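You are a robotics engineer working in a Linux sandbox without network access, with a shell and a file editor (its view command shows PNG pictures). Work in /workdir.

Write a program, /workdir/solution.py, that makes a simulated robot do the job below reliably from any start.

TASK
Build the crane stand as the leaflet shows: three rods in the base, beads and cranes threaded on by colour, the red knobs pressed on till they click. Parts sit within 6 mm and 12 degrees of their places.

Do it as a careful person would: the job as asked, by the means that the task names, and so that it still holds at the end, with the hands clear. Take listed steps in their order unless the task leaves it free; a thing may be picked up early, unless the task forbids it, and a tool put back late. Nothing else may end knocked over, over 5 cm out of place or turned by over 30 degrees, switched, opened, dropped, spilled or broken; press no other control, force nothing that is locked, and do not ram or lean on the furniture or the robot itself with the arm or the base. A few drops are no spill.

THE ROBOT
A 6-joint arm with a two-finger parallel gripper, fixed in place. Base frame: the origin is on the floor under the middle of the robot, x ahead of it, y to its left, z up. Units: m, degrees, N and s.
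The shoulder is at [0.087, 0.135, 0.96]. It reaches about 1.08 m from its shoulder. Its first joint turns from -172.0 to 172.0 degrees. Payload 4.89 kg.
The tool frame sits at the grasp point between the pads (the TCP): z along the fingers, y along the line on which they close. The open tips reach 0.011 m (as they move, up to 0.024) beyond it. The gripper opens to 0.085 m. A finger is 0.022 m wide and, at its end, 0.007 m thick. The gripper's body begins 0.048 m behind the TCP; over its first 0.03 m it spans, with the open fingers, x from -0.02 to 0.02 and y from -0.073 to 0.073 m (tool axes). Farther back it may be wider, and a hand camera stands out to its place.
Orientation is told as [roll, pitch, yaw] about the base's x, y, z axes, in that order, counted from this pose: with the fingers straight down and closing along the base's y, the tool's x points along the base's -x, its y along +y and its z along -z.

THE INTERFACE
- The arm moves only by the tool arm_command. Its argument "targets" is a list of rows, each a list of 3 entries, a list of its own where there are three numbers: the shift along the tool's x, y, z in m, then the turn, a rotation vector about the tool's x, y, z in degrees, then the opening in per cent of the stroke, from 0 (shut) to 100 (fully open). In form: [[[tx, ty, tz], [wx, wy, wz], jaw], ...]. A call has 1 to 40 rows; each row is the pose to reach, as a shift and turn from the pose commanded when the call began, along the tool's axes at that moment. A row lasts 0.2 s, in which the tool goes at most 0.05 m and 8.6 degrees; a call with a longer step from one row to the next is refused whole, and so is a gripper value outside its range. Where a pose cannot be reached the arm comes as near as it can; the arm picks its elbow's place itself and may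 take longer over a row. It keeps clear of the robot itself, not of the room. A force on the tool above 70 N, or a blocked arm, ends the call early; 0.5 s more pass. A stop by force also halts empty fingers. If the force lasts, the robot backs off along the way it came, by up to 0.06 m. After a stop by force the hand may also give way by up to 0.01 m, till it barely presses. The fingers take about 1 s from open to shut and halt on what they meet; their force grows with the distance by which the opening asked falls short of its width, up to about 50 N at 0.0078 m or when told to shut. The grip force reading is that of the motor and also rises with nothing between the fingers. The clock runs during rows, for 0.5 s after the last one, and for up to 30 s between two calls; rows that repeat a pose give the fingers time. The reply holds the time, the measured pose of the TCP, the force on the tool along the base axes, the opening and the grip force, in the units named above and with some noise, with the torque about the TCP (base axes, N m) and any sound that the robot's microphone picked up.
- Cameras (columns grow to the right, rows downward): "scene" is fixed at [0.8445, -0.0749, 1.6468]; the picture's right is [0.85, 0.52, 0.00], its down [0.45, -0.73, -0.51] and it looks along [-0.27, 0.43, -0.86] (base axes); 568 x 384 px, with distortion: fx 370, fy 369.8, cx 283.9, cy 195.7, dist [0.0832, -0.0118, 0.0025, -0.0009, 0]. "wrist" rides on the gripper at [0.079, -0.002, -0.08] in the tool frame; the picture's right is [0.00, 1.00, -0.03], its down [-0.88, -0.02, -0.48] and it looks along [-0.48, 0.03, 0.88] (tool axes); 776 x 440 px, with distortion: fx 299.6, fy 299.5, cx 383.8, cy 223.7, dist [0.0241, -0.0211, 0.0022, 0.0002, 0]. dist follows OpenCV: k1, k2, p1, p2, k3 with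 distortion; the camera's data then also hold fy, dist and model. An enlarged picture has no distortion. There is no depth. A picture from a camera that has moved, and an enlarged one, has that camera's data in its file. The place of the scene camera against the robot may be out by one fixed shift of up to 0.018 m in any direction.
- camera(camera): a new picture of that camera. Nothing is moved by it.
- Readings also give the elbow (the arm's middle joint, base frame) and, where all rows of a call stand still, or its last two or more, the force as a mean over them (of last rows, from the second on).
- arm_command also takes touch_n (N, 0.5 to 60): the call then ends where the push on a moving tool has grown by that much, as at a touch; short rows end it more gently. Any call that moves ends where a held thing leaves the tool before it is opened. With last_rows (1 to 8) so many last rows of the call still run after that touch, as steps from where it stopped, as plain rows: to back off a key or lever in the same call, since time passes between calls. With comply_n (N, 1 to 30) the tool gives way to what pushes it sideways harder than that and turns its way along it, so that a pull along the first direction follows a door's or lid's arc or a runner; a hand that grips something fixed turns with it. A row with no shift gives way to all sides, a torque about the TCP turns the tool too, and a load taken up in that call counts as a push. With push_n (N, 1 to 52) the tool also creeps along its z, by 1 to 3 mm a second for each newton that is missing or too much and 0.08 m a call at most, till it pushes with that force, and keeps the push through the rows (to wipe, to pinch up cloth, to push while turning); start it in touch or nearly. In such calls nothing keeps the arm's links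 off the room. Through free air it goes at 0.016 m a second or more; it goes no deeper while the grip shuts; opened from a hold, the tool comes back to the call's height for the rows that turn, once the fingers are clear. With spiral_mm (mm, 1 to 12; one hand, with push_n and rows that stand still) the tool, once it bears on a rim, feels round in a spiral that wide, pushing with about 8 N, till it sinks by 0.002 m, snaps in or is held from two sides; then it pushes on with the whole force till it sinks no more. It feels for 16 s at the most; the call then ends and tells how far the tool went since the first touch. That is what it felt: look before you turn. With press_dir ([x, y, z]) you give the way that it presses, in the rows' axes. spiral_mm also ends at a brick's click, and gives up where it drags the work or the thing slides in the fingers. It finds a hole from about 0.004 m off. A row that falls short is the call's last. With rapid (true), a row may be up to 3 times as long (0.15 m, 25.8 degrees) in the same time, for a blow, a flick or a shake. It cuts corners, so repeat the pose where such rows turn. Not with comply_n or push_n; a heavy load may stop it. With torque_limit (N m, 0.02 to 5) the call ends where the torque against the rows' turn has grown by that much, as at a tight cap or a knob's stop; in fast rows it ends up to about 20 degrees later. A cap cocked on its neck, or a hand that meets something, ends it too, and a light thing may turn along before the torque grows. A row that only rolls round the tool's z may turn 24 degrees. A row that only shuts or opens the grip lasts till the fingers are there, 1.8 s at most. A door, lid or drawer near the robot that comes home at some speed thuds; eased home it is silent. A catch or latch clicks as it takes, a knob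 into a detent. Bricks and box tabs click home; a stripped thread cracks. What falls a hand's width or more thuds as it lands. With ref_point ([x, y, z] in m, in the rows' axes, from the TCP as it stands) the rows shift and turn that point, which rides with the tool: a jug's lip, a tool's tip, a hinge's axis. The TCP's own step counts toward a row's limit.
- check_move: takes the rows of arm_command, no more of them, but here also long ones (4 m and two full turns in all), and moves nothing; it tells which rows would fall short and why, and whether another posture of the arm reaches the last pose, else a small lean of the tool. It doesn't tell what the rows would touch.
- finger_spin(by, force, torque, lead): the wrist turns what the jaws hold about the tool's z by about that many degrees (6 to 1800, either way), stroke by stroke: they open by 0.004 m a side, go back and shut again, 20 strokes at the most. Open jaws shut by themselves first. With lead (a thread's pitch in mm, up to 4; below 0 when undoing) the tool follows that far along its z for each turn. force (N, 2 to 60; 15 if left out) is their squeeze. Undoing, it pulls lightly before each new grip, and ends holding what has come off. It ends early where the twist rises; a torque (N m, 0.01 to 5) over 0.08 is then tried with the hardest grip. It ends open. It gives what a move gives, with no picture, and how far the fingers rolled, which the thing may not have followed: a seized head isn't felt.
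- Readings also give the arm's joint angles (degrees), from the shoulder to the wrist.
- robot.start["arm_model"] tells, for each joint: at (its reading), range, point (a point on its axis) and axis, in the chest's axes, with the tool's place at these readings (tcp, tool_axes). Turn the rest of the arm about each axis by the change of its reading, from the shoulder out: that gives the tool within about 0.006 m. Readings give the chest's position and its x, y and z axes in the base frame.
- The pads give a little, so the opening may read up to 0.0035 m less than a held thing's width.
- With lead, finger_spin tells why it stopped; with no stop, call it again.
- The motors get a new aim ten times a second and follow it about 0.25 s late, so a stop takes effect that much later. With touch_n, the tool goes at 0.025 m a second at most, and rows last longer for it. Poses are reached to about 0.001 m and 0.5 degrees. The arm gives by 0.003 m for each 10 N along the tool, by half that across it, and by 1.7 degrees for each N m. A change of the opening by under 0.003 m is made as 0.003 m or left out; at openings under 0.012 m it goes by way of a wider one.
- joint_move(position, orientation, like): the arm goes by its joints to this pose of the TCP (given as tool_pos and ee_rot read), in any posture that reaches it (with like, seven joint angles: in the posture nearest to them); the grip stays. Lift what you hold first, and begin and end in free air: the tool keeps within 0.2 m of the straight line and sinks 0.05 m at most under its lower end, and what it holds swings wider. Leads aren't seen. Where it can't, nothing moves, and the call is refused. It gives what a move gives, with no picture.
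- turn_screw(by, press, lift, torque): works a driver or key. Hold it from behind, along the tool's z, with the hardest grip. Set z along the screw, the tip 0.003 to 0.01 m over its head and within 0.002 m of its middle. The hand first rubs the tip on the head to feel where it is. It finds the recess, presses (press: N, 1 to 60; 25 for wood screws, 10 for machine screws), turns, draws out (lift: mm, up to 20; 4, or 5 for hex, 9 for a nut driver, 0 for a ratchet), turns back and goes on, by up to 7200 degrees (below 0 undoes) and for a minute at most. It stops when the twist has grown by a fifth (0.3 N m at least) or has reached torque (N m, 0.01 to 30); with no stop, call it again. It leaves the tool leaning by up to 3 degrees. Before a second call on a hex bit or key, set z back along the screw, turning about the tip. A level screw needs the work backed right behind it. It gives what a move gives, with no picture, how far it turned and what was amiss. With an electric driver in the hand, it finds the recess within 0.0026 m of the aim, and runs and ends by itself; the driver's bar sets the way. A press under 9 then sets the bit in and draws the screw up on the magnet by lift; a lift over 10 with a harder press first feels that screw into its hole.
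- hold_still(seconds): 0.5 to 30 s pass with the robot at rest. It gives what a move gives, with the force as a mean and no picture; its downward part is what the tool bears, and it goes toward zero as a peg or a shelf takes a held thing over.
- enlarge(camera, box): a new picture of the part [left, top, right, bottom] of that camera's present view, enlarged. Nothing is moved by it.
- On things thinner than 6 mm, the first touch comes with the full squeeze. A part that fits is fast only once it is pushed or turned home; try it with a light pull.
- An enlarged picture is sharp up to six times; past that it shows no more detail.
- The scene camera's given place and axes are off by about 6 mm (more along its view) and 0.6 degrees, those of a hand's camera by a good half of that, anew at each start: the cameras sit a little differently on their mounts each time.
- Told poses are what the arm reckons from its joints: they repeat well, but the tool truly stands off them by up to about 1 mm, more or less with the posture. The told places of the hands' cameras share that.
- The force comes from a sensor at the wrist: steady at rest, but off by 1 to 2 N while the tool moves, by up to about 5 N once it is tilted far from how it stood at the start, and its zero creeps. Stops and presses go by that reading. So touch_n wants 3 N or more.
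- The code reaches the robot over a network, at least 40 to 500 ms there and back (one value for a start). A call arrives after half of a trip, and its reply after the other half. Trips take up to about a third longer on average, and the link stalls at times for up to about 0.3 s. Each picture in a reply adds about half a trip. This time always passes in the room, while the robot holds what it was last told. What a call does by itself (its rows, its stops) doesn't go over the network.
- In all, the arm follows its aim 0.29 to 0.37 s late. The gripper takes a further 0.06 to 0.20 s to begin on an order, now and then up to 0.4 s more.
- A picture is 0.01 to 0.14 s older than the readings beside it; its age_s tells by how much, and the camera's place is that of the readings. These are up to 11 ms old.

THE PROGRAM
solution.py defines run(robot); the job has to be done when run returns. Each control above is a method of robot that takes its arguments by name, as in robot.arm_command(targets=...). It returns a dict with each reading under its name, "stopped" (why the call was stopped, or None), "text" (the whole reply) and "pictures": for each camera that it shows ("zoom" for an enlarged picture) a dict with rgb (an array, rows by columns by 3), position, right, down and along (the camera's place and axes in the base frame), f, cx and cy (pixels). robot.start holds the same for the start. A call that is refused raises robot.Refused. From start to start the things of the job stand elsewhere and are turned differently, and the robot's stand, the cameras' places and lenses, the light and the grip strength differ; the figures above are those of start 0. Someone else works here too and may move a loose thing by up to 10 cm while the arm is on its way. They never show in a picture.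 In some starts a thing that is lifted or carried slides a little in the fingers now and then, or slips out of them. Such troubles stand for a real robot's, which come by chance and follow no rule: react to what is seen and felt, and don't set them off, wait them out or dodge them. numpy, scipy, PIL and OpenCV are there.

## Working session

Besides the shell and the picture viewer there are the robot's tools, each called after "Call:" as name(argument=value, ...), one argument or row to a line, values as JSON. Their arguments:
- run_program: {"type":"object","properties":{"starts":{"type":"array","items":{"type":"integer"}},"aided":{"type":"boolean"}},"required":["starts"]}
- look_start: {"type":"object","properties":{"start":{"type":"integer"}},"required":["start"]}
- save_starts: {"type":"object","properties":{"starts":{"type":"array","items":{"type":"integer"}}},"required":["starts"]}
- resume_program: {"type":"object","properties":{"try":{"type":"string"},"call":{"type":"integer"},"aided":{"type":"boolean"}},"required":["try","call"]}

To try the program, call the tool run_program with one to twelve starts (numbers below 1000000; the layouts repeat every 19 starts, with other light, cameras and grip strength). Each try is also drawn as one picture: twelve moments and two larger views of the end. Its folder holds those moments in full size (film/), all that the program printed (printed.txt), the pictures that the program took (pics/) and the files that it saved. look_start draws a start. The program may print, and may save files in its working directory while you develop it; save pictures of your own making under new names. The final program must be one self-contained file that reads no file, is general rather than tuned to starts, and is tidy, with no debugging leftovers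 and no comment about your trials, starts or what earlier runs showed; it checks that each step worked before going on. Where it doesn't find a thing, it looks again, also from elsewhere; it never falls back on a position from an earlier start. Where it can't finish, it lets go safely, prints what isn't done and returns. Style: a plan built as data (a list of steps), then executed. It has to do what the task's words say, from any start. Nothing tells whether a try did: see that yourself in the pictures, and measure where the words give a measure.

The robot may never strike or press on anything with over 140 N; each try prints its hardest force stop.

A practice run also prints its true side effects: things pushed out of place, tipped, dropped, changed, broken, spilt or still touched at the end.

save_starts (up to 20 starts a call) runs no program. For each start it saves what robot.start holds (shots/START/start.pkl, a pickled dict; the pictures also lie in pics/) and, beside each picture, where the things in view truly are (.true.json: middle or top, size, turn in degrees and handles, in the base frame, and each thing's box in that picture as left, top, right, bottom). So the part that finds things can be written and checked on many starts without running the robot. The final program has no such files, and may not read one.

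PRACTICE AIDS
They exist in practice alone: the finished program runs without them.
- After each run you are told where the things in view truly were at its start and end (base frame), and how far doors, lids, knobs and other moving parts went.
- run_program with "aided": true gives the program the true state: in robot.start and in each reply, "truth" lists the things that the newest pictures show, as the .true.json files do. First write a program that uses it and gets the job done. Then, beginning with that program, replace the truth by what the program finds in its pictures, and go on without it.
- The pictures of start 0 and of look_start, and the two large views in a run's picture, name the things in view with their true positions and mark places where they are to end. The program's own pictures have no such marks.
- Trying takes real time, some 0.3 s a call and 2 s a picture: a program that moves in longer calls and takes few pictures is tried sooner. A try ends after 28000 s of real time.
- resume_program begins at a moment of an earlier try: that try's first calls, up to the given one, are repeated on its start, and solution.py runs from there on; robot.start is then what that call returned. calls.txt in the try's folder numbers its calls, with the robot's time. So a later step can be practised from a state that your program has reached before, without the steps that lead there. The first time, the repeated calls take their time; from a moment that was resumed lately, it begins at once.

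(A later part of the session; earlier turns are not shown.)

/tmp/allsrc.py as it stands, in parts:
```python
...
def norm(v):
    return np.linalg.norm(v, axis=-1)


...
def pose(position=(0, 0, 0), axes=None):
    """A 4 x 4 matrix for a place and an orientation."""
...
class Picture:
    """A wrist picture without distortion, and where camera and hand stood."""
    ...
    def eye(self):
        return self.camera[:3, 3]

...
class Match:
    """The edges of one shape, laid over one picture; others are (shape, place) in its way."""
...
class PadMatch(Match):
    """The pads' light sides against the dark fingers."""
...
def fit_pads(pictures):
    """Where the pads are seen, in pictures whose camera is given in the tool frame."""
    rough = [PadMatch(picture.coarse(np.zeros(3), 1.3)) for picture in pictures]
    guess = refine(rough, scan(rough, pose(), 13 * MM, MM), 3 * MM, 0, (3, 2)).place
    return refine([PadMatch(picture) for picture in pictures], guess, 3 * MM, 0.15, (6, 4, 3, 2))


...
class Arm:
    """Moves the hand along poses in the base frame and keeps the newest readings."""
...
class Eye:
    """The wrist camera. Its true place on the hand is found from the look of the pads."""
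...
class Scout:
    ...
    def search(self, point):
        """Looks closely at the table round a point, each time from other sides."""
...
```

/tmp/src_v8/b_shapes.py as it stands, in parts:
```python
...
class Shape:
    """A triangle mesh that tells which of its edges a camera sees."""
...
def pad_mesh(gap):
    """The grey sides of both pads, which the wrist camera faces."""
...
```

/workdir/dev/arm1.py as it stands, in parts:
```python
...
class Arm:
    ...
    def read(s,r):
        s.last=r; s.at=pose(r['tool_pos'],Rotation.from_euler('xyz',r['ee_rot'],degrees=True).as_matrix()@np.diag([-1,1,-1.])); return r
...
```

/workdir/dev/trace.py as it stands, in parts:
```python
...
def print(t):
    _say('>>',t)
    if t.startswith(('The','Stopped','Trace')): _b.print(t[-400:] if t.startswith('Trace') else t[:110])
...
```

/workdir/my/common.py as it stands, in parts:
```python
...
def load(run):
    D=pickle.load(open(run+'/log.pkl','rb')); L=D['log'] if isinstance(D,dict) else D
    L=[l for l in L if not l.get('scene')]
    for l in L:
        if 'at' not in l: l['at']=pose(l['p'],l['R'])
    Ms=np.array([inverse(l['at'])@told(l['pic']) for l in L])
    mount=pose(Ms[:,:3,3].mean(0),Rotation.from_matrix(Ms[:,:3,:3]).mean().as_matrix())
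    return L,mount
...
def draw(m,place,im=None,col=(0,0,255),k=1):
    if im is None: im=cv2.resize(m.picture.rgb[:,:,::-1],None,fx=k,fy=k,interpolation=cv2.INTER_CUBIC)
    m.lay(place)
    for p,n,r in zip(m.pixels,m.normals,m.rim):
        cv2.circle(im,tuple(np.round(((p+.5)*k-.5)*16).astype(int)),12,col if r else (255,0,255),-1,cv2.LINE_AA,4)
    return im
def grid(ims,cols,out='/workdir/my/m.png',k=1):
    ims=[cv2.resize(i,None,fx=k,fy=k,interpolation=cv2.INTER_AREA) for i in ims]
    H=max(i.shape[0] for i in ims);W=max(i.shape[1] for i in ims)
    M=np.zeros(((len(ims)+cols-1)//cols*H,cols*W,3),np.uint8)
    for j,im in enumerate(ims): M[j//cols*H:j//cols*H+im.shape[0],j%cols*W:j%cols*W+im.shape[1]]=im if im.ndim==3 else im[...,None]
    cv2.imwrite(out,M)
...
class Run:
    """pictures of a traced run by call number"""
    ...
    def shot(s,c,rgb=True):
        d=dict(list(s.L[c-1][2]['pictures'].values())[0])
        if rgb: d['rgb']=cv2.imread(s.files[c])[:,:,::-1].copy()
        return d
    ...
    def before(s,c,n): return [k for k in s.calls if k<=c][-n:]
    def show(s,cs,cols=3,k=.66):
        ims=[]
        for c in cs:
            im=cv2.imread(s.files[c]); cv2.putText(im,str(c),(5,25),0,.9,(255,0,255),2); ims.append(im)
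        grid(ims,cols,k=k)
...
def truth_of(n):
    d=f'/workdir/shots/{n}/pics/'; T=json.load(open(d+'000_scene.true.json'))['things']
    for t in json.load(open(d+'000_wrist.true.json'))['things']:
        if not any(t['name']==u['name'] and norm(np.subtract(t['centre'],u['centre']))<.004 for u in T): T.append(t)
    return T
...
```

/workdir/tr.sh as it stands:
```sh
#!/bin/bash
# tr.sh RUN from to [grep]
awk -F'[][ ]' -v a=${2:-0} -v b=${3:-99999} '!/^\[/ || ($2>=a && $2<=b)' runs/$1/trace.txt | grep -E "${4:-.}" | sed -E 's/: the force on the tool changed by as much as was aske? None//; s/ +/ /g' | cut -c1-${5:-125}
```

```bash
cd /workdir && ./tr.sh 030_start2013 0 9999 | grep -n -B3 -A1 "fingers met" | head -40; grep -n "def finger_reach" -A6 src/b_shapes.py
```

```text
37-[98 54s] measure bead score 0.89/0.88 at [838.89 321.29 736.11] lean 0.0 yaw 0.0 moved [-0.17 -0.51 0.35]
38-[98 54s] take cost 0 tilt -0 skew 0 open 24.7 in [ 0. 0. 34.] q [ 13. 61. 52. 114. 90. -2.]
39-[100 54s] ! stopped in row 9 [-1.5 0.3 0.4] [838.9 321.3 772.2]
40:[101 54s] >> put the bead (left): the fingers met something
41-[105 56s] measure bead score 0.91/0.91 at [750.03 164. 743.93] lean 0.0 yaw 0.0 moved [-0.13 -0.12 0.4 ]
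--
49-[125 59s] measure bead score 0.90/0.88 at [839.07 321.5 736.16] lean 0.0 yaw 0.0 moved [0.18 0.21 0.04]
50-[125 59s] take cost 0 tilt -0 skew 0 open 24.7 in [ 0. 0. 34.] q [ 13. 61. 52. 114. 90. -2.]
51-[127 59s] ! stopped in row 9 [-1.3 0.4 1. ] [839.1 321.5 772.1]
52:[128 59s] >> put the bead (middle): the fingers met something
53-[132 62s] measure bead score 0.92/0.90 at [752.34 240.4 736.49] lean 0.0 yaw 0.0 moved [-0.37 -0.3 0.48]
54-[132 62s] take cost 0 tilt -0 skew 0 open 24.7 in [ 0. 0. 34.] q [ 9. 47. 81. 128. 90. -6.]
55-[134 62s] ! stopped in row 9 [-1.1 1.1 -0.1] [752.5 240. 772.1]
56:[135 62s] >> put the bead (middle): the fingers met something
57-[139 64s] measure bead score 0.93/0.92 at [808.11 133.47 744.21] lean 0.0 yaw -0.0 moved [ 0.37 -3.04 0.64]
--
65-[159 66s] measure bead score 0.88/0.87 at [838.71 321.41 736.55] lean 0.0 yaw -0.0 moved [-0.36 -0.1 0.39]
66-[159 67s] take cost 0 tilt -0 skew 0 open 24.7 in [ 0. 0. 34.] q [ 13. 61. 52. 114. 90. -2.]
67-[161 67s] ! stopped in row 9 [-0.7 0.4 0.4] [838.7 321.1 772. ]
68:[162 67s] >> put the bead (right): the fingers met something
69-[166 68s] measure bead score 0.91/0.89 at [752.43 240.58 736.82] lean 0.0 yaw 0.0 moved [0.09 0.18 0.33]
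70-[166 69s] take cost 0 tilt -0 skew 0 open 24.7 in [ 0. 0. 34.] q [ 9. 47. 81. 128. 90. -6.]
71-[168 69s] ! stopped in row 9 [-1.1 0.9 1.6] [753. 240.2 772.3]
72:[169 69s] >> put the bead (right): the fingers met something
73-[173 71s] measure bead score 0.89/0.89 at [838.61 321.59 736.77] lean 0.0 yaw -0.0 moved [-0.1 0.19 0.22]
--
117-[285 94s] measure bead score 0.90/0.86 at [752.42 240.41 736.3 ] lean 0.0 yaw 0.0 moved [-0.01 -0.17 -0.52]
118-[285 94s] take cost 0 tilt -0 skew 0 open 24.7 in [ 0. 0. 34.] q [ 9. 47. 81. 128. 90. -6.]
119-[287 94s] ! stopped in row 9 [-1.2 -0.1 0.3] [752.5 240.5 772. ]
120:[288 94s] >> put the bead (middle): the fingers met something
121-[292 96s] measure bead score 0.92/0.92 at [856.46 192.04 743.87] lean 0.0 yaw -0.0 moved [ 0.33 -2.52 0.36]
--
133-[321 99s] measure bead score 0.92/0.88 at [752.25 240.4 736.87] lean 0.0 yaw -0.0 moved [-0.17 -0.01 0.56]
134-[321 99s] take cost 0 tilt -0 skew 0 open 24.7 in [ 0. 0. 34.] q [ 9. 47. 81. 128. 90. -6.]
135-[323 100s] ! stopped in row 9 [-1.4 0.2 0.5] [751.9 240.3 772. ]
136:[324 100s] >> put the bead (right): the fingers met something
137-[332 100s] inplace red crane True 0.78/0.77 [-0.79 -1.08 1.55] [ 0.57 -0.76 0.07]
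--
140-[336 102s] measure bead score 0.89/0.88 at [752.62 240.26 736.53] lean 0.0 yaw -0.0 moved [ 0.37 -0.14 -0.33]
141-[336 102s] take cost 2 tilt -0 skew 0 open 24.7 in [ 0. 0. 34.] q [ 9. 47. 81. 128. 90. -51.]
141:def finger_reach(gap):
142-    """How far the fingertips stand out beyond the TCP at this opening (m)."""
143-    return 0.024 - 0.057 * (1 - np.sqrt(1 - (gap / 0.114 - 0.1045) ** 2))
144-
145-
146-FINGERTIP_BOXES = [0, 1, 4, 5]
147-
```

```bash
cd /workdir/my && export OMP_NUM_THREADS=1 && python - <<'E'
from common import *
st,L=pickle.load(open('/workdir/runs/030_start2013/calls.pkl','rb'))
for c in (99,100,101):
    n,k,e=L[c-1]; print(c,n,[round(r[0][2]*1000,1) for r in k['targets']],{a:b for a,b in k.items() if a!='targets'},e['tool_pos'],e['force'],e['stopped'],e['finger_gap'],e['clock'])
R=Run('030_start2013'); R.show(R.before(98,2)+R.before(132,2),2,.7)
E
cd ..; ./tr.sh 030_start2013 0 9999 "take cost|taken|stopped in|met some" | sed -n 7,80p | cut -c1-100 | tail -32
```

```text
99 arm_command [5.8, 11.6, 11.6] {} [0.8385, 0.3212, 0.7987] [-1.0, 0.3, 0.1] None 0.0249 213.8
100 arm_command [3.8, 7.6, 11.4, 15.2, 19.0, 22.9, 26.7, 30.5, 31.8, 33.1, 34.5] {'touch_n': 5.0} [0.8389, 0.3213, 0.7722] [-1.5, 0.3, 0.4] stopped in row 9: the force on the tool changed by as much as was asked; the commanded pose now lies on the row's line, as far along as the tool got 0.0249 216.4
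101 arm_command [-8.7, -17.4, -26.2] {} [0.8394, 0.3212, 0.7978] [-1.2, 0.6, -1.0] None 0.0249 217.8
[217 82s] taken gap 10.80 width 10.51
[224 83s] ! stopped in row 29 [-1.4 -0.1 0.7] [692.1 451.5 839.1]
[235 87s] take cost 58 tilt 16 skew 0 open 15.5 in [ 0. 0. 45.] q [ 61. 54. 60. 100. 95. -52.]
[240 87s] taken gap 11.20 width 10.51
[257 90s] take cost 4 tilt -0 skew 0 open 24.7 in [ 0. 0. 34.] q [ 6. 57. 60. 117. 90. 36.]
[261 90s] taken gap 14.30 width 14.73
[285 94s] take cost 0 tilt -0 skew 0 open 24.7 in [ 0. 0. 34.] q [ 9. 47. 81. 128. 90. -6.]
[287 94s] ! stopped in row 9 [-1.2 -0.1 0.3] [752.5 240.5 772. ]
[288 94s] >> put the bead (middle): the fingers met something
[292 96s] take cost 2 tilt 0 skew 0 open 24.7 in [ 0. 0. 34.] q [ 4. 57. 59. 117. 90. -56.]
[294 96s] ! stopped in row 11 [-1.1 1.2 1.5] [856.2 191.8 772.2]
[297 96s] taken gap 14.70 width 14.73
[321 99s] take cost 0 tilt -0 skew 0 open 24.7 in [ 0. 0. 34.] q [ 9. 47. 81. 128. 90. -6.]
[323 100s] ! stopped in row 9 [-1.4 0.2 0.5] [751.9 240.3 772. ]
[324 100s] >> put the bead (right): the fingers met something
[336 102s] take cost 2 tilt -0 skew 0 open 24.7 in [ 0. 0. 34.] q [ 9. 47. 81. 128. 90. -51.]
[338 102s] ! stopped in row 9 [-2.1 0.8 1.4] [752.6 239.6 772. ]
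[339 102s] >> put the bead (right): the fingers met something
[351 105s] take cost 3 tilt 0 skew 0 open 24.7 in [ 0. 0. 34.] q [ 9. 47. 81. 128. 90. -96.]
[355 105s] taken gap 14.70 width 14.73
[379 110s] take cost 6 tilt -1 skew 0 open 15.5 in [ 0. 0. 38.] q [ 52. 55. 61. 117. 90. 3.]
[383 110s] taken gap 10.80 width 10.51
[399 113s] take cost 6 tilt -1 skew 0 open 15.5 in [ 0. 0. 37.] q [ 43. 42. 88. 131. 90. -6.]
[403 113s] taken gap 10.80 width 10.51
[419 116s] take cost 5 tilt -1 skew 0 open 15.5 in [ 0. 0. 38.] q [ 44. 69. 33. 103. 90. -5.]
[423 116s] taken gap 10.80 width 10.51
[439 119s] take cost 0 tilt 0 skew 0 open 26.7 in [ 0. 0. 29.] q [ -3. 48. 79. 126. 90. -3.]
[443 119s] taken gap 16.70 width 16.69
[468 122s] take cost 0 tilt -0 skew 0 open 26.7 in [ 0. 0. 29.] q [ -3. 68. 38. 106. 90. -3.]
[472 122s] taken gap 16.70 width 16.69
[497 127s] take cost 11 tilt -10 skew 0 open 26.7 in [ 0. 0. 29.] q [ 3. 76. 24. 107. 83. -41.]
[501 127s] taken gap 16.70 width 16.69
```

View /workdir/my/m.png

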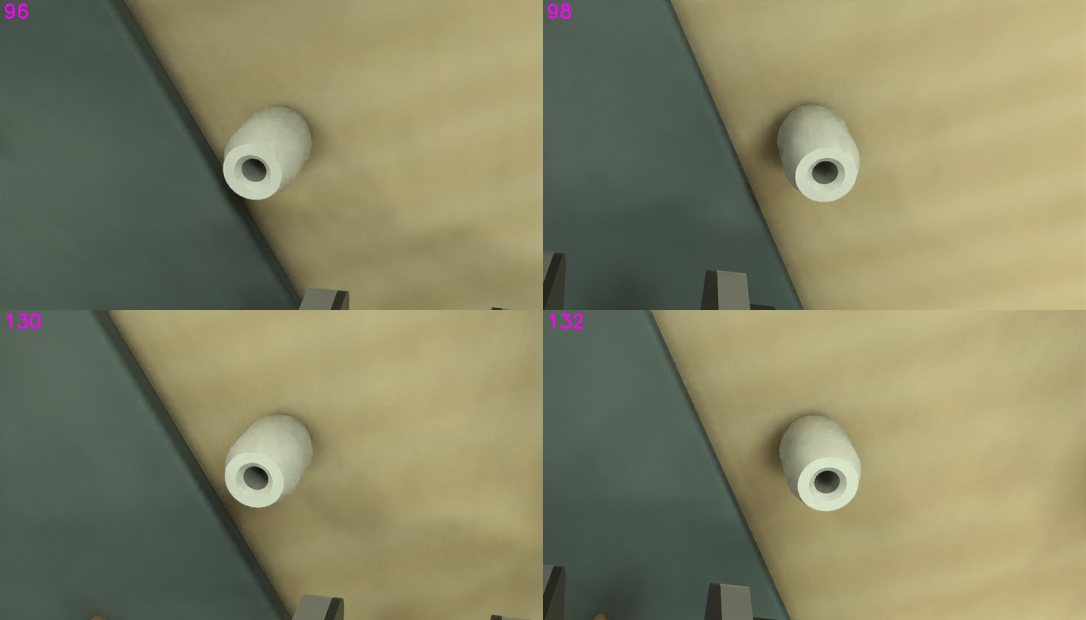

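Call:
save_starts(
  starts=[2013],
)

```text
shots/2013: start.pkl, pics/000_scene.true.json, pics/000_wrist.true.json
```

```bash
cd /workdir && head -8 runs/030_start2013/trace.txt | cut -c1-160; grep -h "pads" runs/029_*/trace.txt runs/030_*/trace.txt | cut -c1-150
```

```text
[5 1s] pads score 0.72/0.72 at [-0.12 -0.04  1.37] lean 0.3 yaw 0.2 [-0.3  -0.06  0.24]
[19 3s] base score 0.95/0.91 at [688.6  448.68 764.48] lean 0.0 yaw 92.1 0.9819086048698794
[21 4s] colours ['red', 'yellow', 'green', 'blue', 'orange', 'purple']
[21 26s] register [0.69 0.45 0.75] rod0 bea6 kno3 red1? ora1 yel1 gre1* blu1 pur1
[27 33s] register [0.87 0.21 0.75] rod3 bea6 kno3 red1? ora1 yel1 gre1* blu1 pur1
[27 35s] register [0.87 0.21 0.75] rod3 bea6 kno3 red1? ora1 yel1 gre1* blu1 pur1
[33 47s] register [0.48 0.68 0.75] rod3 bea6 kno3 red1 ora1 yel1 gre1* blu1 pur1
[33 47s] register [0.48 0.68 0.75] rod3 bea6 kno3 red1 ora1 yel1 gre1* blu1 pur1
[5 1s] pads score 0.84/0.83 at [-0.87  3.02 -4.89] lean 0.2 yaw 0.3 [-0.17 -0.05  0.26]
[5 1s] pads score 0.89/0.85 at [-0.83  2.41 -0.45] lean 0.2 yaw 0.1 [-0.18  0.09  0.11]
[5 1s] pads score 0.88/0.85 at [-3.05  2.66  2.99] lean 0.3 yaw 0.1 [ 0.26 -0.    0.09]
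[5 1s] pads score 0.84/0.76 at [-3.95 -0.54  4.94] lean 0.2 yaw -0.1 [ 0.22  0.06 -0.12]
[5 1s] pads score 0.87/0.85 at [-2.68  2.7  -1.53] lean 0.1 yaw 0.2 [0.07 0.06 0.2 ]
[5 1s] pads score 0.68/0.49 at [ 0.97 -1.58  1.08] lean 0.2 yaw -0.1 [ 0.24  0.04 -0.12]
[5 1s] pads score 0.90/0.87 at [-1.59 -2.24  7.32] lean 0.2 yaw 0.2 [-0.18  0.    0.19]
[5 1s] pads score 0.91/0.84 at [1.08 1.32 5.5 ] lean 0.4 yaw 0.2 [-0.36  0.06  0.2 ]
[5 1s] pads score 0.87/0.86 at [-1.02 -0.97  5.24] lean 0.1 yaw 0.0 [0.06 0.13 0.01]
[5 1s] pads score 0.84/0.83 at [ 1.48  0.07 -0.1 ] lean 0.2 yaw -0.2 [ 0.17 -0.02 -0.18]
[5 1s] pads score 0.90/0.85 at [4.06 1.03 3.44] lean 0.2 yaw 0.2 [0.04 0.23 0.18]
[5 1s] pads score 0.83/0.77 at [ 0.63 -2.09  2.12] lean 0.1 yaw 0.3 [0.07 0.12 0.35]
[5 1s] pads score 0.67/0.46 at [ 4.33  4.53 -0.92] lean 0.1 yaw -0.1 [ 0.12  0.06 -0.15]
[5 1s] pads score 0.72/0.72 at [-0.12 -0.04  1.37] lean 0.3 yaw 0.2 [-0.3  -0.06  0.24]
[5 1s] pads score 0.86/0.86 at [ 3.62 -1.36 -3.99] lean 0.1 yaw 0.4 [-0.1   0.05  0.39]
[5 1s] pads score 0.93/0.92 at [3.02 2.05 0.57] lean 0.2 yaw 0.1 [0.21 0.05 0.07]
[5 1s] pads score 0.69/0.56 at [0.73 1.37 2.83] lean 0.2 yaw -0.0 [ 0.03  0.15 -0.01]
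[5 1s] pads score 0.87/0.87 at [ 2.35 -0.76 -1.06] lean 0.2 yaw 0.3 [-0.17 -0.05  0.31]
[5 1s] pads score 0.84/0.79 at [ 3.64  2.73 -0.86] lean 0.2 yaw 0.1 [ 0.17 -0.12  0.07]
[5 1s] pads score 0.80/0.69 at [-0.14 -2.05  0.59] lean 0.1 yaw 0.2 [-0.03  0.05  0.18]
[5 1s] pads score 0.85/0.84 at [ 5.73  4.02 -7.15] lean 0.3 yaw -0.0 [-0.23  0.11 -0.04]
[5 1s] pads score 0.87/0.86 at [0.76 5.83 6.17] lean 0.1 yaw 0.1 [0.11 0.04 0.06]
[5 1s] pads score 0.90/0.87 at [-3.41 -0.84  5.2 ] lean 0.1 yaw 0.1 [-0.06  0.1   0.05]
[5 1s] pads score 0.88/0.87 at [ 3.99  1.46 -5.05] lean 0.1 yaw 0.5 [-0.1   0.06  0.51]
```

```bash
cd /workdir/my && export OMP_NUM_THREADS=1 && python - <<'E'
from common import *
for t in truth_of(2013):
    if any(k in t['name'] for k in('base','bead','mat')): print(t['name'],t['centre'],t.get('foot_top_z'))
ims=[]
for run in ('030_start2013','029_start2005','030_start2012','030_start2016'):
    R=Run(run); first=[c for c in R.calls if R.L[c-1][0]=='camera'][0]; cal=[c for c in R.calls if c<first][-2:]
    P=[Picture(R.shot(c),R.eye.told_mounts[0],pose(),R.state[c][1]) for c in cal]; f=fit_pads(P)
    for p in P: ims.append(draw(Match(Shape(pad_mesh(p.gap)),p),f.place))
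grid(ims,2,k=.9)
E
cd ..; grep -n "def fit_pads" -B1 -A24 src/*.py | cut -d: -f2- | cut -d- -f3- | head -50; sed -n 159,166p src/b_shapes.py; grep -n "GOOD_FIT.*=" src/*.py | head -2
```

```text
slate crane base [0.691, 0.451, 0.754] [0.741, 0.767]
white paper bead [0.753, 0.24, 0.753] [0.741, 0.766]
white paper bead [0.839, 0.321, 0.753] [0.741, 0.766]
white paper bead [0.856, 0.194, 0.761] [0.749, 0.773]
white paper bead [0.844, 0.226, 0.761] [0.749, 0.773]
white paper bead [0.75, 0.164, 0.761] [0.749, 0.773]
white paper bead [0.807, 0.136, 0.761] [0.749, 0.773]

261:def fit_pads(pictures):
    """Where the pads are seen, in pictures whose camera is given in the tool frame."""
    rough = [PadMatch(picture.coarse(np.zeros(3), 1.3)) for picture in pictures]
    guess = refine(rough, scan(rough, pose(), 13 * MM, MM), 3 * MM, 0, (3, 2)).place
    return refine([PadMatch(picture) for picture in pictures], guess, 3 * MM, 0.15, (6, 4, 3, 2))



    """The light's colour, as a factor for each channel. Only half of the grey pads' tint
    is counted, since the table throws its own colour on them."""
    middles = np.reshape(pad_mesh(picture.gap), (-1, 3, 3)).mean(1) * MM
    grey = sample(cv2.blur(picture.smooth, (7, 7)), picture.project(apply(pads, middles))).mean(0)
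    return np.sqrt(grey / grey.mean())


def pad_mesh(gap):
    """The grey sides of both pads, which the wrist camera faces."""
    inner, end = gap / 2 / MM + 1.45, finger_reach(gap) / MM - 2.2
    return [t for y in (1, -1) for t in quad(
        (11, inner * y, end), (11, (inner + 5.1) * y, end),
        (11, (inner + 5.1) * y, end - 34.3), (11, inner * y, end - 34.3))]


src/e_parts.py:3:GOOD_FIT, FAIR_FIT, CLEAR_EVIDENCE = 0.55, 0.4, 95
src/e_parts.py:199:            if fit.score > GOOD_FIT and (sort.kind != "bead" or fill > 0.25):
```

View /workdir/my/m.png

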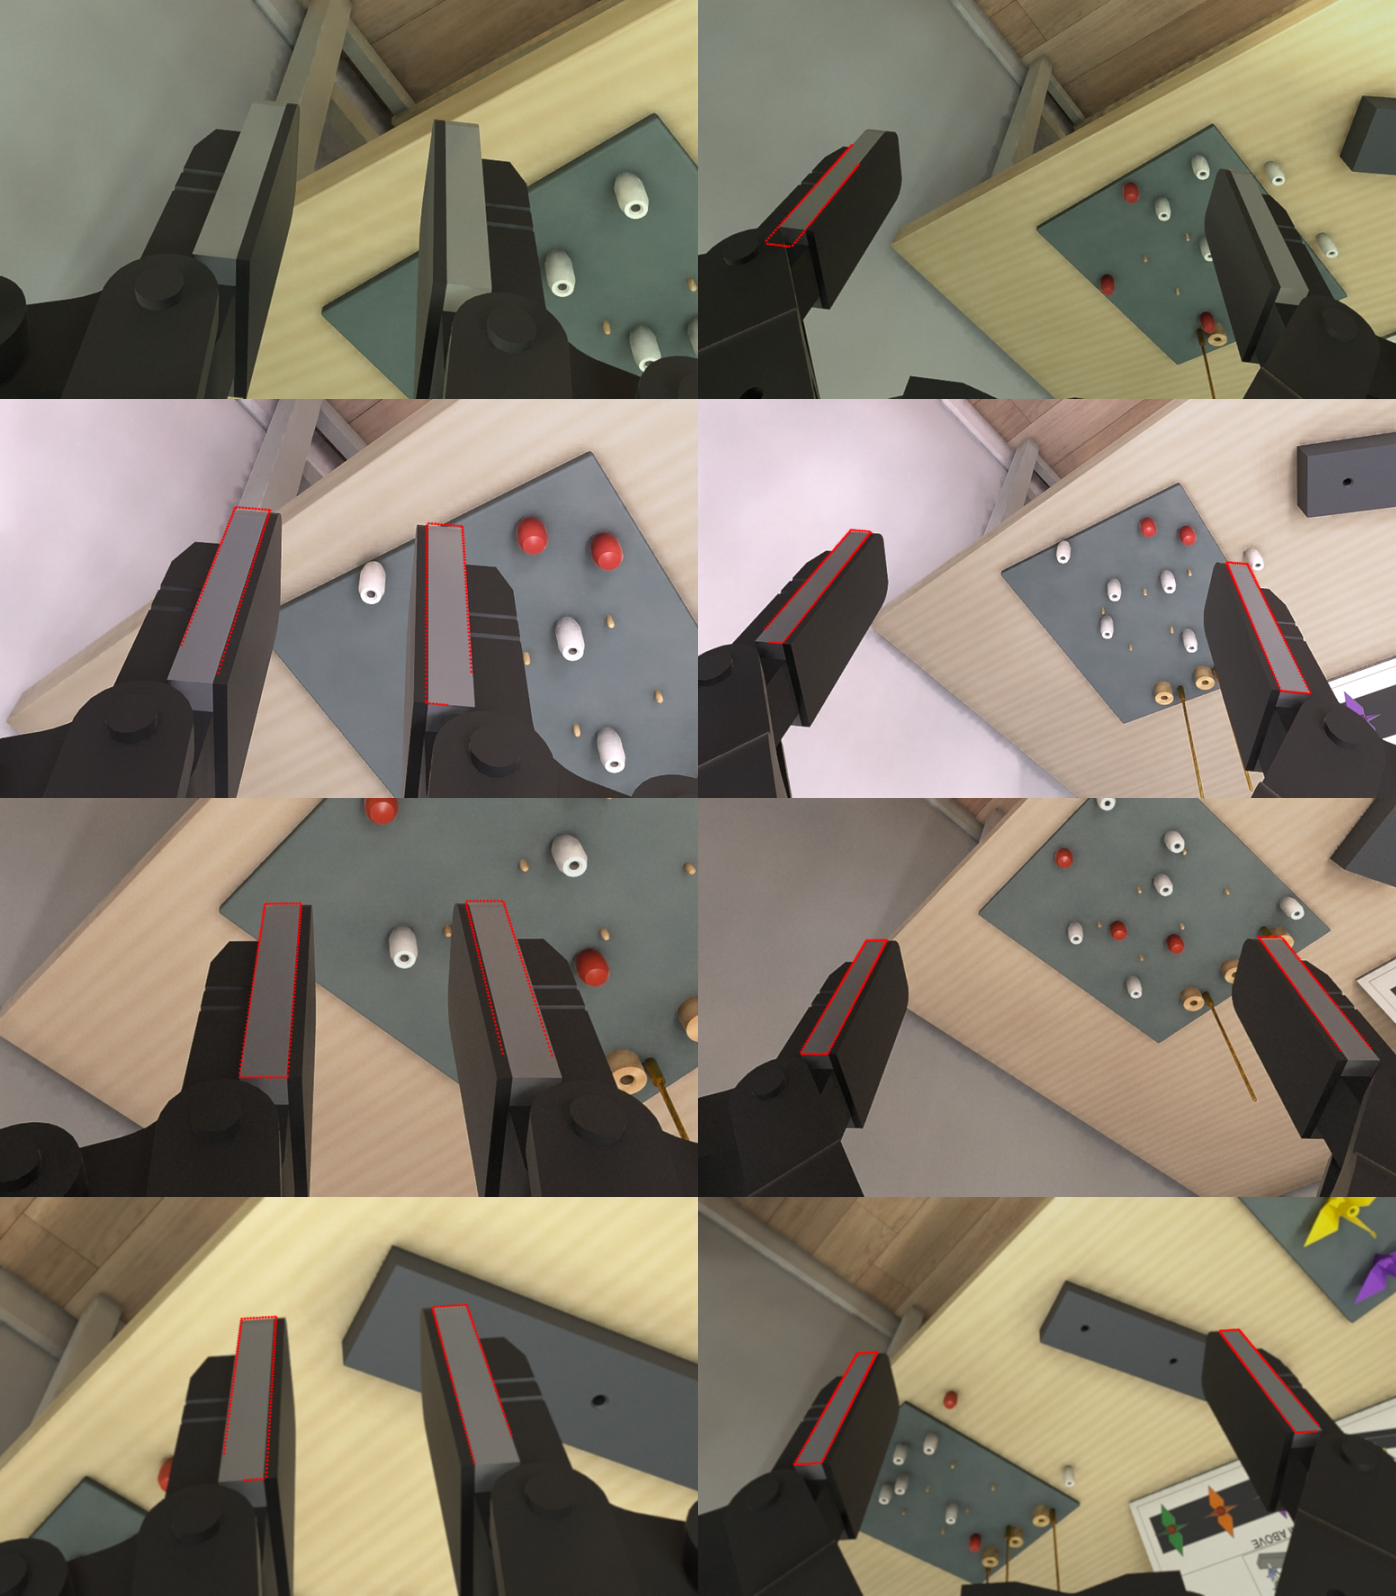

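```bash
cd /workdir && cat src/c_vision.py
```

```text
# ---------------------------------------------------------------- pictures

@lru_cache(maxsize=64)
def finger_shape(gap):
    return Shape([t for low, high in finger_boxes(gap) for t in cuboid(low - 0.3, high + 0.3)])


class Picture:
    """A wrist picture without distortion, and where camera and hand stood."""

    def __init__(self, shot, camera, hand, gap, cast=(1, 1, 1)):
        self.rgb, self.f = shot["rgb"], shot["f"]
        self.centre = np.array([shot["cx"], shot["cy"]])
        if "dist" in shot:
            lens = np.array([[self.f, 0, shot["cx"]], [0, shot["fy"], shot["cy"]], [0, 0, 1]])
            square = lens.copy()
            square[1, 1] = self.f
            maps = cv2.initUndistortRectifyMap(lens, np.array(shot["dist"], float), None, square,
                                               self.rgb.shape[1::-1], cv2.CV_32FC1)
            self.rgb = cv2.remap(self.rgb, *maps, cv2.INTER_CUBIC, borderMode=cv2.BORDER_REPLICATE)
        self.size = np.array(self.rgb.shape[1::-1])
        self.camera, self.hand, self.gap, self.cast = camera, hand, gap, np.float32(cast)
        self.smooth = cv2.GaussianBlur(self.rgb.astype(np.float32), (0, 0), 1.0) / self.cast
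        self.fingers = finger_shape(round(gap, 4))

    def coarse(self, point, pixels_per_mm):
        """This picture with no more than the given detail at a point."""
        factor = int(round(self.pixels_per_metre(point) * MM / pixels_per_mm))
        if factor < 2:
            return self
        width, height = self.size // factor
        rgb = cv2.resize(self.rgb[:height * factor, :width * factor], (width, height),
                         interpolation=cv2.INTER_AREA)
        cx, cy = (self.centre + 0.5) / factor - 0.5
        return Picture({"rgb": rgb, "f": self.f / factor, "cx": cx, "cy": cy},
                       self.camera, self.hand, self.gap, self.cast)

    def in_frame(self, frame):
        """This picture with the camera and the hand counted from another frame."""
        shot = {"rgb": self.rgb, "f": self.f, "cx": self.centre[0], "cy": self.centre[1]}
        return Picture(shot, *inverse(frame) @ [self.camera, self.hand], self.gap, self.cast)

    @property
    def eye(self):
        return self.camera[:3, 3]

    def project(self, points):
        p = apply(inverse(self.camera), points)
        return self.centre + self.f * p[..., :2] / np.maximum(p[..., 2:], 1e-3)

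    def rays(self, pixels):
        flat = (np.asarray(pixels, float) - self.centre) / self.f
        return unit(np.insert(flat, 2, 1, axis=-1)) @ self.camera[:3, :3].T

    def pixels_per_metre(self, point):
        return self.f / max(apply(inverse(self.camera), point)[2], 0.02)

    def frames(self, pixels, margin=2):
        return ((pixels >= margin) & (pixels < self.size - 1 - margin)).all(-1)

    def shows(self, points, margin=2):
        """Which points are in the picture and not behind a finger."""
        points = np.atleast_2d(points)
        return self.frames(self.project(points), margin) & ~self.fingers.hides(
            apply(inverse(self.hand), self.eye), apply(inverse(self.hand), points))

    def silhouette(self, shape, place):
        mask = np.zeros(self.rgb.shape[:2], np.uint8)
        for corners in np.clip(self.project(apply(place, shape.triangles)), -8000, 8000):
            cv2.fillConvexPoly(mask, np.round(corners).astype(np.int32), 1)
        return mask

    @cached_property
    def clear(self):
        """1 where no finger is in the way."""
        hidden = cv2.dilate(self.silhouette(self.fingers, self.hand), np.ones((7, 7)))
        return 1 - hidden.astype(np.float32)

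    @cached_property
    def shade(self):
        """Log brightness, counted from the picture's median."""
        shade = np.log(self.smooth.mean(2) + 8)
        return shade - np.median(shade[self.clear > 0])

    def dark_spots(self, near, size):
        """How much each pixel belongs to a dark patch that is smaller than this size, 0 to 1."""
        width = int(size * self.pixels_per_metre(near)) | 1
        disc = cv2.getStructuringElement(cv2.MORPH_ELLIPSE, (width, width))
        return ramp(cv2.morphologyEx(self.shade, cv2.MORPH_BLACKHAT, disc), 0.05, 0.5)

    @cached_property
    def hsv(self):
        return cv2.split(cv2.cvtColor(self.smooth, cv2.COLOR_RGB2HSV))

    def likeness(self, hue, spread=14.0, printed=False):
        """How much each pixel looks like a strong colour of this hue, 0 to 1.

        Warm hues lie close together and near to that of wood, so they are judged more strictly.
        """
        h, s, v = self.hsv
        palest = 0.22 if printed else 0.4 if 15 < hue < 90 else 0.28
        off = np.abs(wrap(h - hue)) / (spread if hue < 90 else 2 * spread)
        return ramp(off, 1.33, 0.67) * ramp(s, palest, palest + 0.17) * ramp(v, 15, 30)


def sample(image, pixels):
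    """The image's values at these (sub)pixels."""
    flat = np.asarray(pixels, np.float32).reshape(-1, 2)
    grid = np.resize(flat, (len(flat) // 1024 + 1, 1024, 2))
    values = cv2.remap(image, grid, None, cv2.INTER_LINEAR, borderMode=cv2.BORDER_REPLICATE)
    values = values.reshape((-1,) + image.shape[2:])[:len(flat)]
    return values.reshape(np.shape(pixels)[:-1] + image.shape[2:])


# ---------------------------------------------------------------- fitting shapes to pictures

@dataclass
class Fit:
    """A fitted place. score and worst are the share of the shape's edges that was seen, in
    all and in the worst picture; evidence counts the edges seen against those missed."""
    place: np.ndarray
    score: float
    worst: float = 0.0
    evidence: float = -np.inf
    scale: float = 1.0


class Match:
    """The edges of one shape, laid over one picture; others are (shape, place) in its way."""

    def __init__(self, shape, picture, hue=None, others=()):
        self.shape, self.picture, self.others = shape, picture, others
        self.colour = None if hue is None else picture.likeness(hue, 20.0)
        self.points = self.pixels = self.normals = self.rim = None

    def lay(self, place, count=260):
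        picture = self.picture
        points, across, rim = self.shape.outline(
            apply(np.linalg.inv(place), picture.eye), count)
        world = apply(place, points)
        keep = self.visible(world)
        self.points, self.rim = points[keep], rim[keep]
        self.pixels = picture.project(world[keep])
        along = np.cross(across[keep] @ place[:3, :3].T, unit(world[keep] - picture.eye))
        self.normals = unit(picture.project(world[keep] + MM * along) - self.pixels) @ [[0, 1], [-1, 0]]

    def visible(self, points):
        keep = self.picture.shows(points)
        for shape, place in self.others:
            local = inverse(place)
            keep &= ~shape.hides(apply(local, self.picture.eye), apply(local, points))
        return keep

    def strength(self, pixels):
        """Edge contrast at pixels (points by tries), raw and as a merit from 0 to 1."""
        normals, image = self.normals[:, None], self.picture.smooth
        tangents = normals[..., ::-1] * (1, -1)
        contrast = norm(sample(image, pixels + normals) - sample(image, pixels - normals))
        askew = norm(sample(image, pixels + tangents) - sample(image, pixels - tangents))
        clean = np.maximum(contrast - askew, 0)
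        merit = clean / (clean + 10)
        if self.colour is not None:
            rise = sample(self.colour, pixels + 3 * normals) - sample(self.colour, pixels - 4 * normals)
            merit *= np.where(self.rim[:, None], 0.45 + 0.55 * np.clip(2 * rise, -0.5, 1), 1)
        return contrast, merit

    def snap(self, reach):
        """Each point's offset to the likeliest edge across it, and that edge's merit."""
        offsets = np.arange(-int(reach) - 1, int(reach) + 2)
        contrast, merit = self.strength(
            self.pixels[:, None] + offsets[:, None] * self.normals[:, None])
        left, mid, right = contrast[:, :-2], contrast[:, 1:-1], contrast[:, 2:]
        merit = merit[:, 1:-1] * ((mid >= left) & (mid > right))
        pick = (np.arange(len(merit)),
                np.argmax(merit * np.exp(-0.7 * (offsets[1:-1] / reach) ** 2), 1))
        fraction = (right - left) / np.maximum(2 * (2 * mid - left - right), 1e-6)
        return offsets[1:-1][pick[1]] + np.clip(fraction[pick], -1, 1), merit[pick]


def scan(matches, guess, reach, step):
    """The guess, shifted within a box (half sizes in m) to where most of its edges are seen."""
    ticks = [np.arange(-round(r / step), round(r / step) + 1) * step for r in np.broadcast_to(reach, 3)]
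    offsets = np.stack(np.meshgrid(*ticks), -1).reshape(-1, 3)
    merit = -norm(offsets)
    for match in matches:
        match.lay(guess, 70)
        if len(match.points):
            points = apply(guess, match.points)[:, None] + offsets
            merit = merit + match.strength(match.picture.project(points))[1].sum(0)
    return shifted(guess, offsets[np.argmax(merit)])


def refine(matches, guess, shift_sd, turn_sd, reaches=(10, 5, 3, 2), frame=None, scale_sd=0.0):
    """Moves a shape from a guessed place until its edges lie on the pictures' edges.

    shift_sd (m) and turn_sd (degrees) say how far off the guess may be along and
    about the axes of `frame`, which by default are the base's, at the shape's origin.
    """
    frame = pose(guess[:3, 3]) if frame is None else frame
    spread = np.r_[np.broadcast_to(shift_sd, 3), np.radians(np.broadcast_to(turn_sd, 3)), scale_sd]
    local, state = inverse(frame) @ guess, np.zeros(7)

    def moved():
        x = state * spread
        return pose(x[:3], Rotation.from_rotvec(x[3:6]).as_matrix() * (1 + x[6])) @ local

    for reach in reaches:
        planes = []
        for match in matches:
            match.lay(frame @ moved())
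            if len(match.points) < 8:
                continue
            offset, merit = match.snap(reach)
            picture, found = match.picture, match.pixels + offset[:, None] * match.normals
            normal = unit(np.cross(picture.rays(found),
                                   picture.rays(found + match.normals[:, ::-1] * (1, -1))))
            depth = apply(inverse(picture.camera) @ frame @ moved(), match.points)[:, 2:]
            normal = normal @ frame[:3, :3] * picture.f / depth
            planes.append((match.points, normal, normal @ apply(inverse(frame), picture.eye), merit))
        if not planes:
            return Fit(guess, 0.0)
        points, normal, level, merit = (np.concatenate(column) for column in zip(*planes))
        for softness in (reach, reach / 2, reach / 4, reach / 4):
            at = apply(moved(), points)
            miss, lever = np.sum(normal * at, 1) - level, at - (state * spread)[:3]
            slope = np.c_[normal, np.cross(lever, normal), np.sum(lever * normal, 1)] * spread
            weighted = slope.T * merit ** 2 / (1 + (miss / softness) ** 2) ** 2
            state -= np.linalg.solve(weighted @ slope + np.eye(7), weighted @ miss + state)
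    place, scale = frame @ moved(), 1 + state[6] * scale_sd
    hits = np.minimum(2 * merit, 1) * (np.abs(miss) < 1.5)
    worst = min(part.mean() for part in np.split(hits, np.cumsum([len(p[0]) for p in planes])[:-1]))
    return Fit(pose(place[:3, 3], place[:3, :3] / scale), hits.mean(), worst, np.sum(hits - 0.4), scale)


def reconcile(matches, fit):
    """A fit that splits the difference where the pictures disagree by a hair."""
    at = fit.place[:3, 3]
    fits = [refine([match], fit.place, (MM, MM, 0), 0, (6, 4, 3, 2),
                   pose(at, swing(UP, at - match.picture.eye))) for match in matches]
    fits = [single for single in fits if single.score] or [fit]
    scores = [single.score for single in fits]
    return Fit(np.mean([single.place for single in fits], 0), np.mean(scores), min(scores))


class PadMatch(Match):
    """The pads' light sides against the dark fingers."""

    def __init__(self, picture):
        super().__init__(Shape(pad_mesh(picture.gap)), picture)

    def visible(self, points):
        return self.picture.frames(self.picture.project(points))

    def strength(self, pixels):
        contrast, merit = super().strength(pixels)
        step, image = 1.5 * self.normals[:, None], self.picture.smooth
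        rise = (sample(image, pixels + step) - sample(image, pixels - step)).sum(-1)
        return contrast, merit * np.where(rise > 0, 1, 0.2)


def fit_pads(pictures):
    """Where the pads are seen, in pictures whose camera is given in the tool frame."""
    rough = [PadMatch(picture.coarse(np.zeros(3), 1.3)) for picture in pictures]
    guess = refine(rough, scan(rough, pose(), 13 * MM, MM), 3 * MM, 0, (3, 2)).place
    return refine([PadMatch(picture) for picture in pictures], guess, 3 * MM, 0.15, (6, 4, 3, 2))


def colour_cast(picture, pads):
    """The light's colour, as a factor for each channel. Only half of the grey pads' tint
    is counted, since the table throws its own colour on them."""
    middles = np.reshape(pad_mesh(picture.gap), (-1, 3, 3)).mean(1) * MM
    grey = sample(cv2.blur(picture.smooth, (7, 7)), picture.project(apply(pads, middles))).mean(0)
    return np.sqrt(grey / grey.mean())
```

Call:
save_starts(
  starts=[2000,2001,2002,2003,2004,2005,2006,2007,2008,2009,2010,2011,2012,2014,2015,2016,2017,2018,2019,2020],
)

```text
shots/2000: start.pkl, pics/000_scene.true.json, pics/000_wrist.true.json
shots/2001: start.pkl, pics/000_scene.true.json, pics/000_wrist.true.json
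shots/2002: start.pkl, pics/000_scene.true.json, pics/000_wrist.true.json
shots/2003: start.pkl, pics/000_scene.true.json, pics/000_wrist.true.json
shots/2004: start.pkl, pics/000_scene.true.json, pics/000_wrist.true.json
shots/2005: start.pkl, pics/000_scene.true.json, pics/000_wrist.true.json
shots/2006: start.pkl, pics/000_scene.true.json, pics/000_wrist.true.json
shots/2007: start.pkl, pics/000_scene.true.json, pics/000_wrist.true.json
shots/2008: start.pkl, pics/000_scene.true.json, pics/000_wrist.true.json
shots/2009: start.pkl, pics/000_scene.true.json, pics/000_wrist.true.json
shots/2010: start.pkl, pics/000_scene.true.json, pics/000_wrist.true.json
shots/2011: start.pkl, pics/000_scene.true.json, pics/000_wrist.true.json
shots/2012: start.pkl, pics/000_scene.true.json, pics/000_wrist.true.json
shots/2014: start.pkl, pics/000_scene.true.json, pics/000_wrist.true.json
shots/2015: start.pkl, pics/000_scene.true.json, pics/000_wrist.true.json
shots/2016: start.pkl, pics/000_scene.true.json, pics/000_wrist.true.json
shots/2017: start.pkl, pics/000_scene.true.json, pics/000_wrist.true.json
shots/2018: start.pkl, pics/000_scene.true.json, pics/000_wrist.true.json
shots/2019: start.pkl, pics/000_scene.true.json, pics/000_wrist.true.json
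shots/2020: start.pkl, pics/000_scene.true.json, pics/000_wrist.true.json
```

Call:
save_starts(
  starts=[2021,2022,2023],
)

```text
shots/2021: start.pkl, pics/000_scene.true.json, pics/000_wrist.true.json
shots/2022: start.pkl, pics/000_scene.true.json, pics/000_wrist.true.json
shots/2023: start.pkl, pics/000_scene.true.json, pics/000_wrist.true.json
```

```bash
cd /workdir/my && export OMP_NUM_THREADS=1 && cat > mk_pads.py <<'E'
from common import *
out={}
for d in sorted(glob.glob('/workdir/runs/*')):
    if not os.path.exists(d+'/calls.pkl'): continue
    try: st,L=pickle.load(open(d+'/calls.pkl','rb'))
    except Exception: continue
    s=d.split('start')[-1]
    if s in out or not s.isdigit() or len(L)<5 or L[2][0]!='enlarge' or L[4][0]!='enlarge': continue
    files=[f for f in sorted(glob.glob(d+'/pics/*.png'),key=lambda f:int(os.path.basename(f).split('_')[0])) if not os.path.basename(f).startswith('000_')]
    n=sum(bool(e['pictures']) for _,_,e in L)
    if len(files)<n: continue
    files=files[-n:]
    class R: start=st
    arm=Arm(R); eye=Eye(R,arm)
    out[s]=(os.path.basename(d),eye.told_mounts[0],[(dict(L[c][2]['pictures']['zoom'],rgb=cv2.imread(f)[:,:,::-1].copy()),L[c-1][2]['finger_gap']) for c,f in zip((2,4),files)])
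pickle.dump(out,open('/tmp/pads.pkl','wb')); print(len(out),list(out))
E
python mk_pads.py; python - <<'E'
from common import *
import re
D=pickle.load(open('/tmp/pads.pkl','rb'))
for s,(run,mount,shots) in D.items():
    if int(s)<2000: continue
    tr=open(f'/workdir/runs/{run}/trace.txt').read(); T=[t for t in truth_of(int(s)) if 'bead' in t['name']]; errs=[]
    for m in re.finditer(r'measure bead score \S+ at \[(.*?)\] lean 0',tr):
        p=np.array(m[1].split(),float)
        e=[p-1000*np.r_[t['centre'][:2],t['foot_top_z'][0]] for t in T]
        if e and norm(min(e,key=norm))<8: errs.append(min(e,key=norm))
    print(s,re.search(r'pads score (\S+)',tr)[1],np.median(errs,0) if errs else None,len(errs))
run,mount,shots=D['2013']; P=[Picture(sh,mount,pose(),g) for sh,g in shots]; f=fit_pads(P)
grid([draw(PadMatch(p),f.place) for p in P],2)
E
```

```text
55 ['0', '1', '10', '11', '15', '17', '18', '23', '26', '3', '35', '5', '8', '1004', '1006', '1011', '1014', '1015', '1017', '1018', '1019', '1002', '1007', '13', '14', '2', '4', '6', '7', '12', '9', '2000', '2001', '2002', '2003', '2004', '2005', '2006', '2007', '2008', '2009', '2010', '2011', '2012', '2013', '2014', '2015', '2016', '2017', '2018', '2019', '2020', '2021', '2022', '2023']
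2000 0.84/0.83 [ 0.43  0.13 -1.11] 6
2001 0.89/0.85 [-0.23 -0.55 -0.36] 6
2002 0.88/0.85 [ 1.3  -1.03  0.22] 6
2003 0.84/0.76 [ 0.53  2.75 -1.17] 6
2004 0.87/0.85 [ 0.   -0.02  0.02] 6
2005 0.68/0.49 [ 0.42  0.25 -0.97] 6
2006 0.90/0.87 [-0.36  0.6   0.11] 6
2007 0.91/0.84 [-0.05  0.19 -0.74] 6
2008 0.87/0.86 [-0.35  0.15 -0.81] 7
2009 0.84/0.83 [ 0.47 -0.67  0.35] 6
2010 0.90/0.85 [-0.17  0.15  0.33] 6
2011 0.83/0.77 [ 0.56  0.73 -0.03] 7
2012 0.67/0.46 [ 0.42 -0.2  -1.07] 6
2013 0.72/0.72 [-0.27  0.35 -4.61] 14
2014 0.86/0.86 [-0.52 -0.23 -0.56] 6
2015 0.93/0.92 [-0.3   0.3  -1.05] 5
2016 0.69/0.56 [ 1.1  -0.1  -0.02] 5
2017 0.87/0.87 [-0.09 -0.03 -0.69] 6
2018 0.84/0.79 [ 0.43  0.2  -1.03] 6
2019 0.80/0.69 [ 0.54 -0.19 -0.91] 6
2020 0.85/0.84 [ 0.49 -0.02 -0.89] 6
2021 0.87/0.86 [1.07 0.67 0.92] 7
2022 0.90/0.87 [ 0.11  3.03 -1.31] 6
2023 0.88/0.87 [ 0.12 -0.29 -0.67] 8
```

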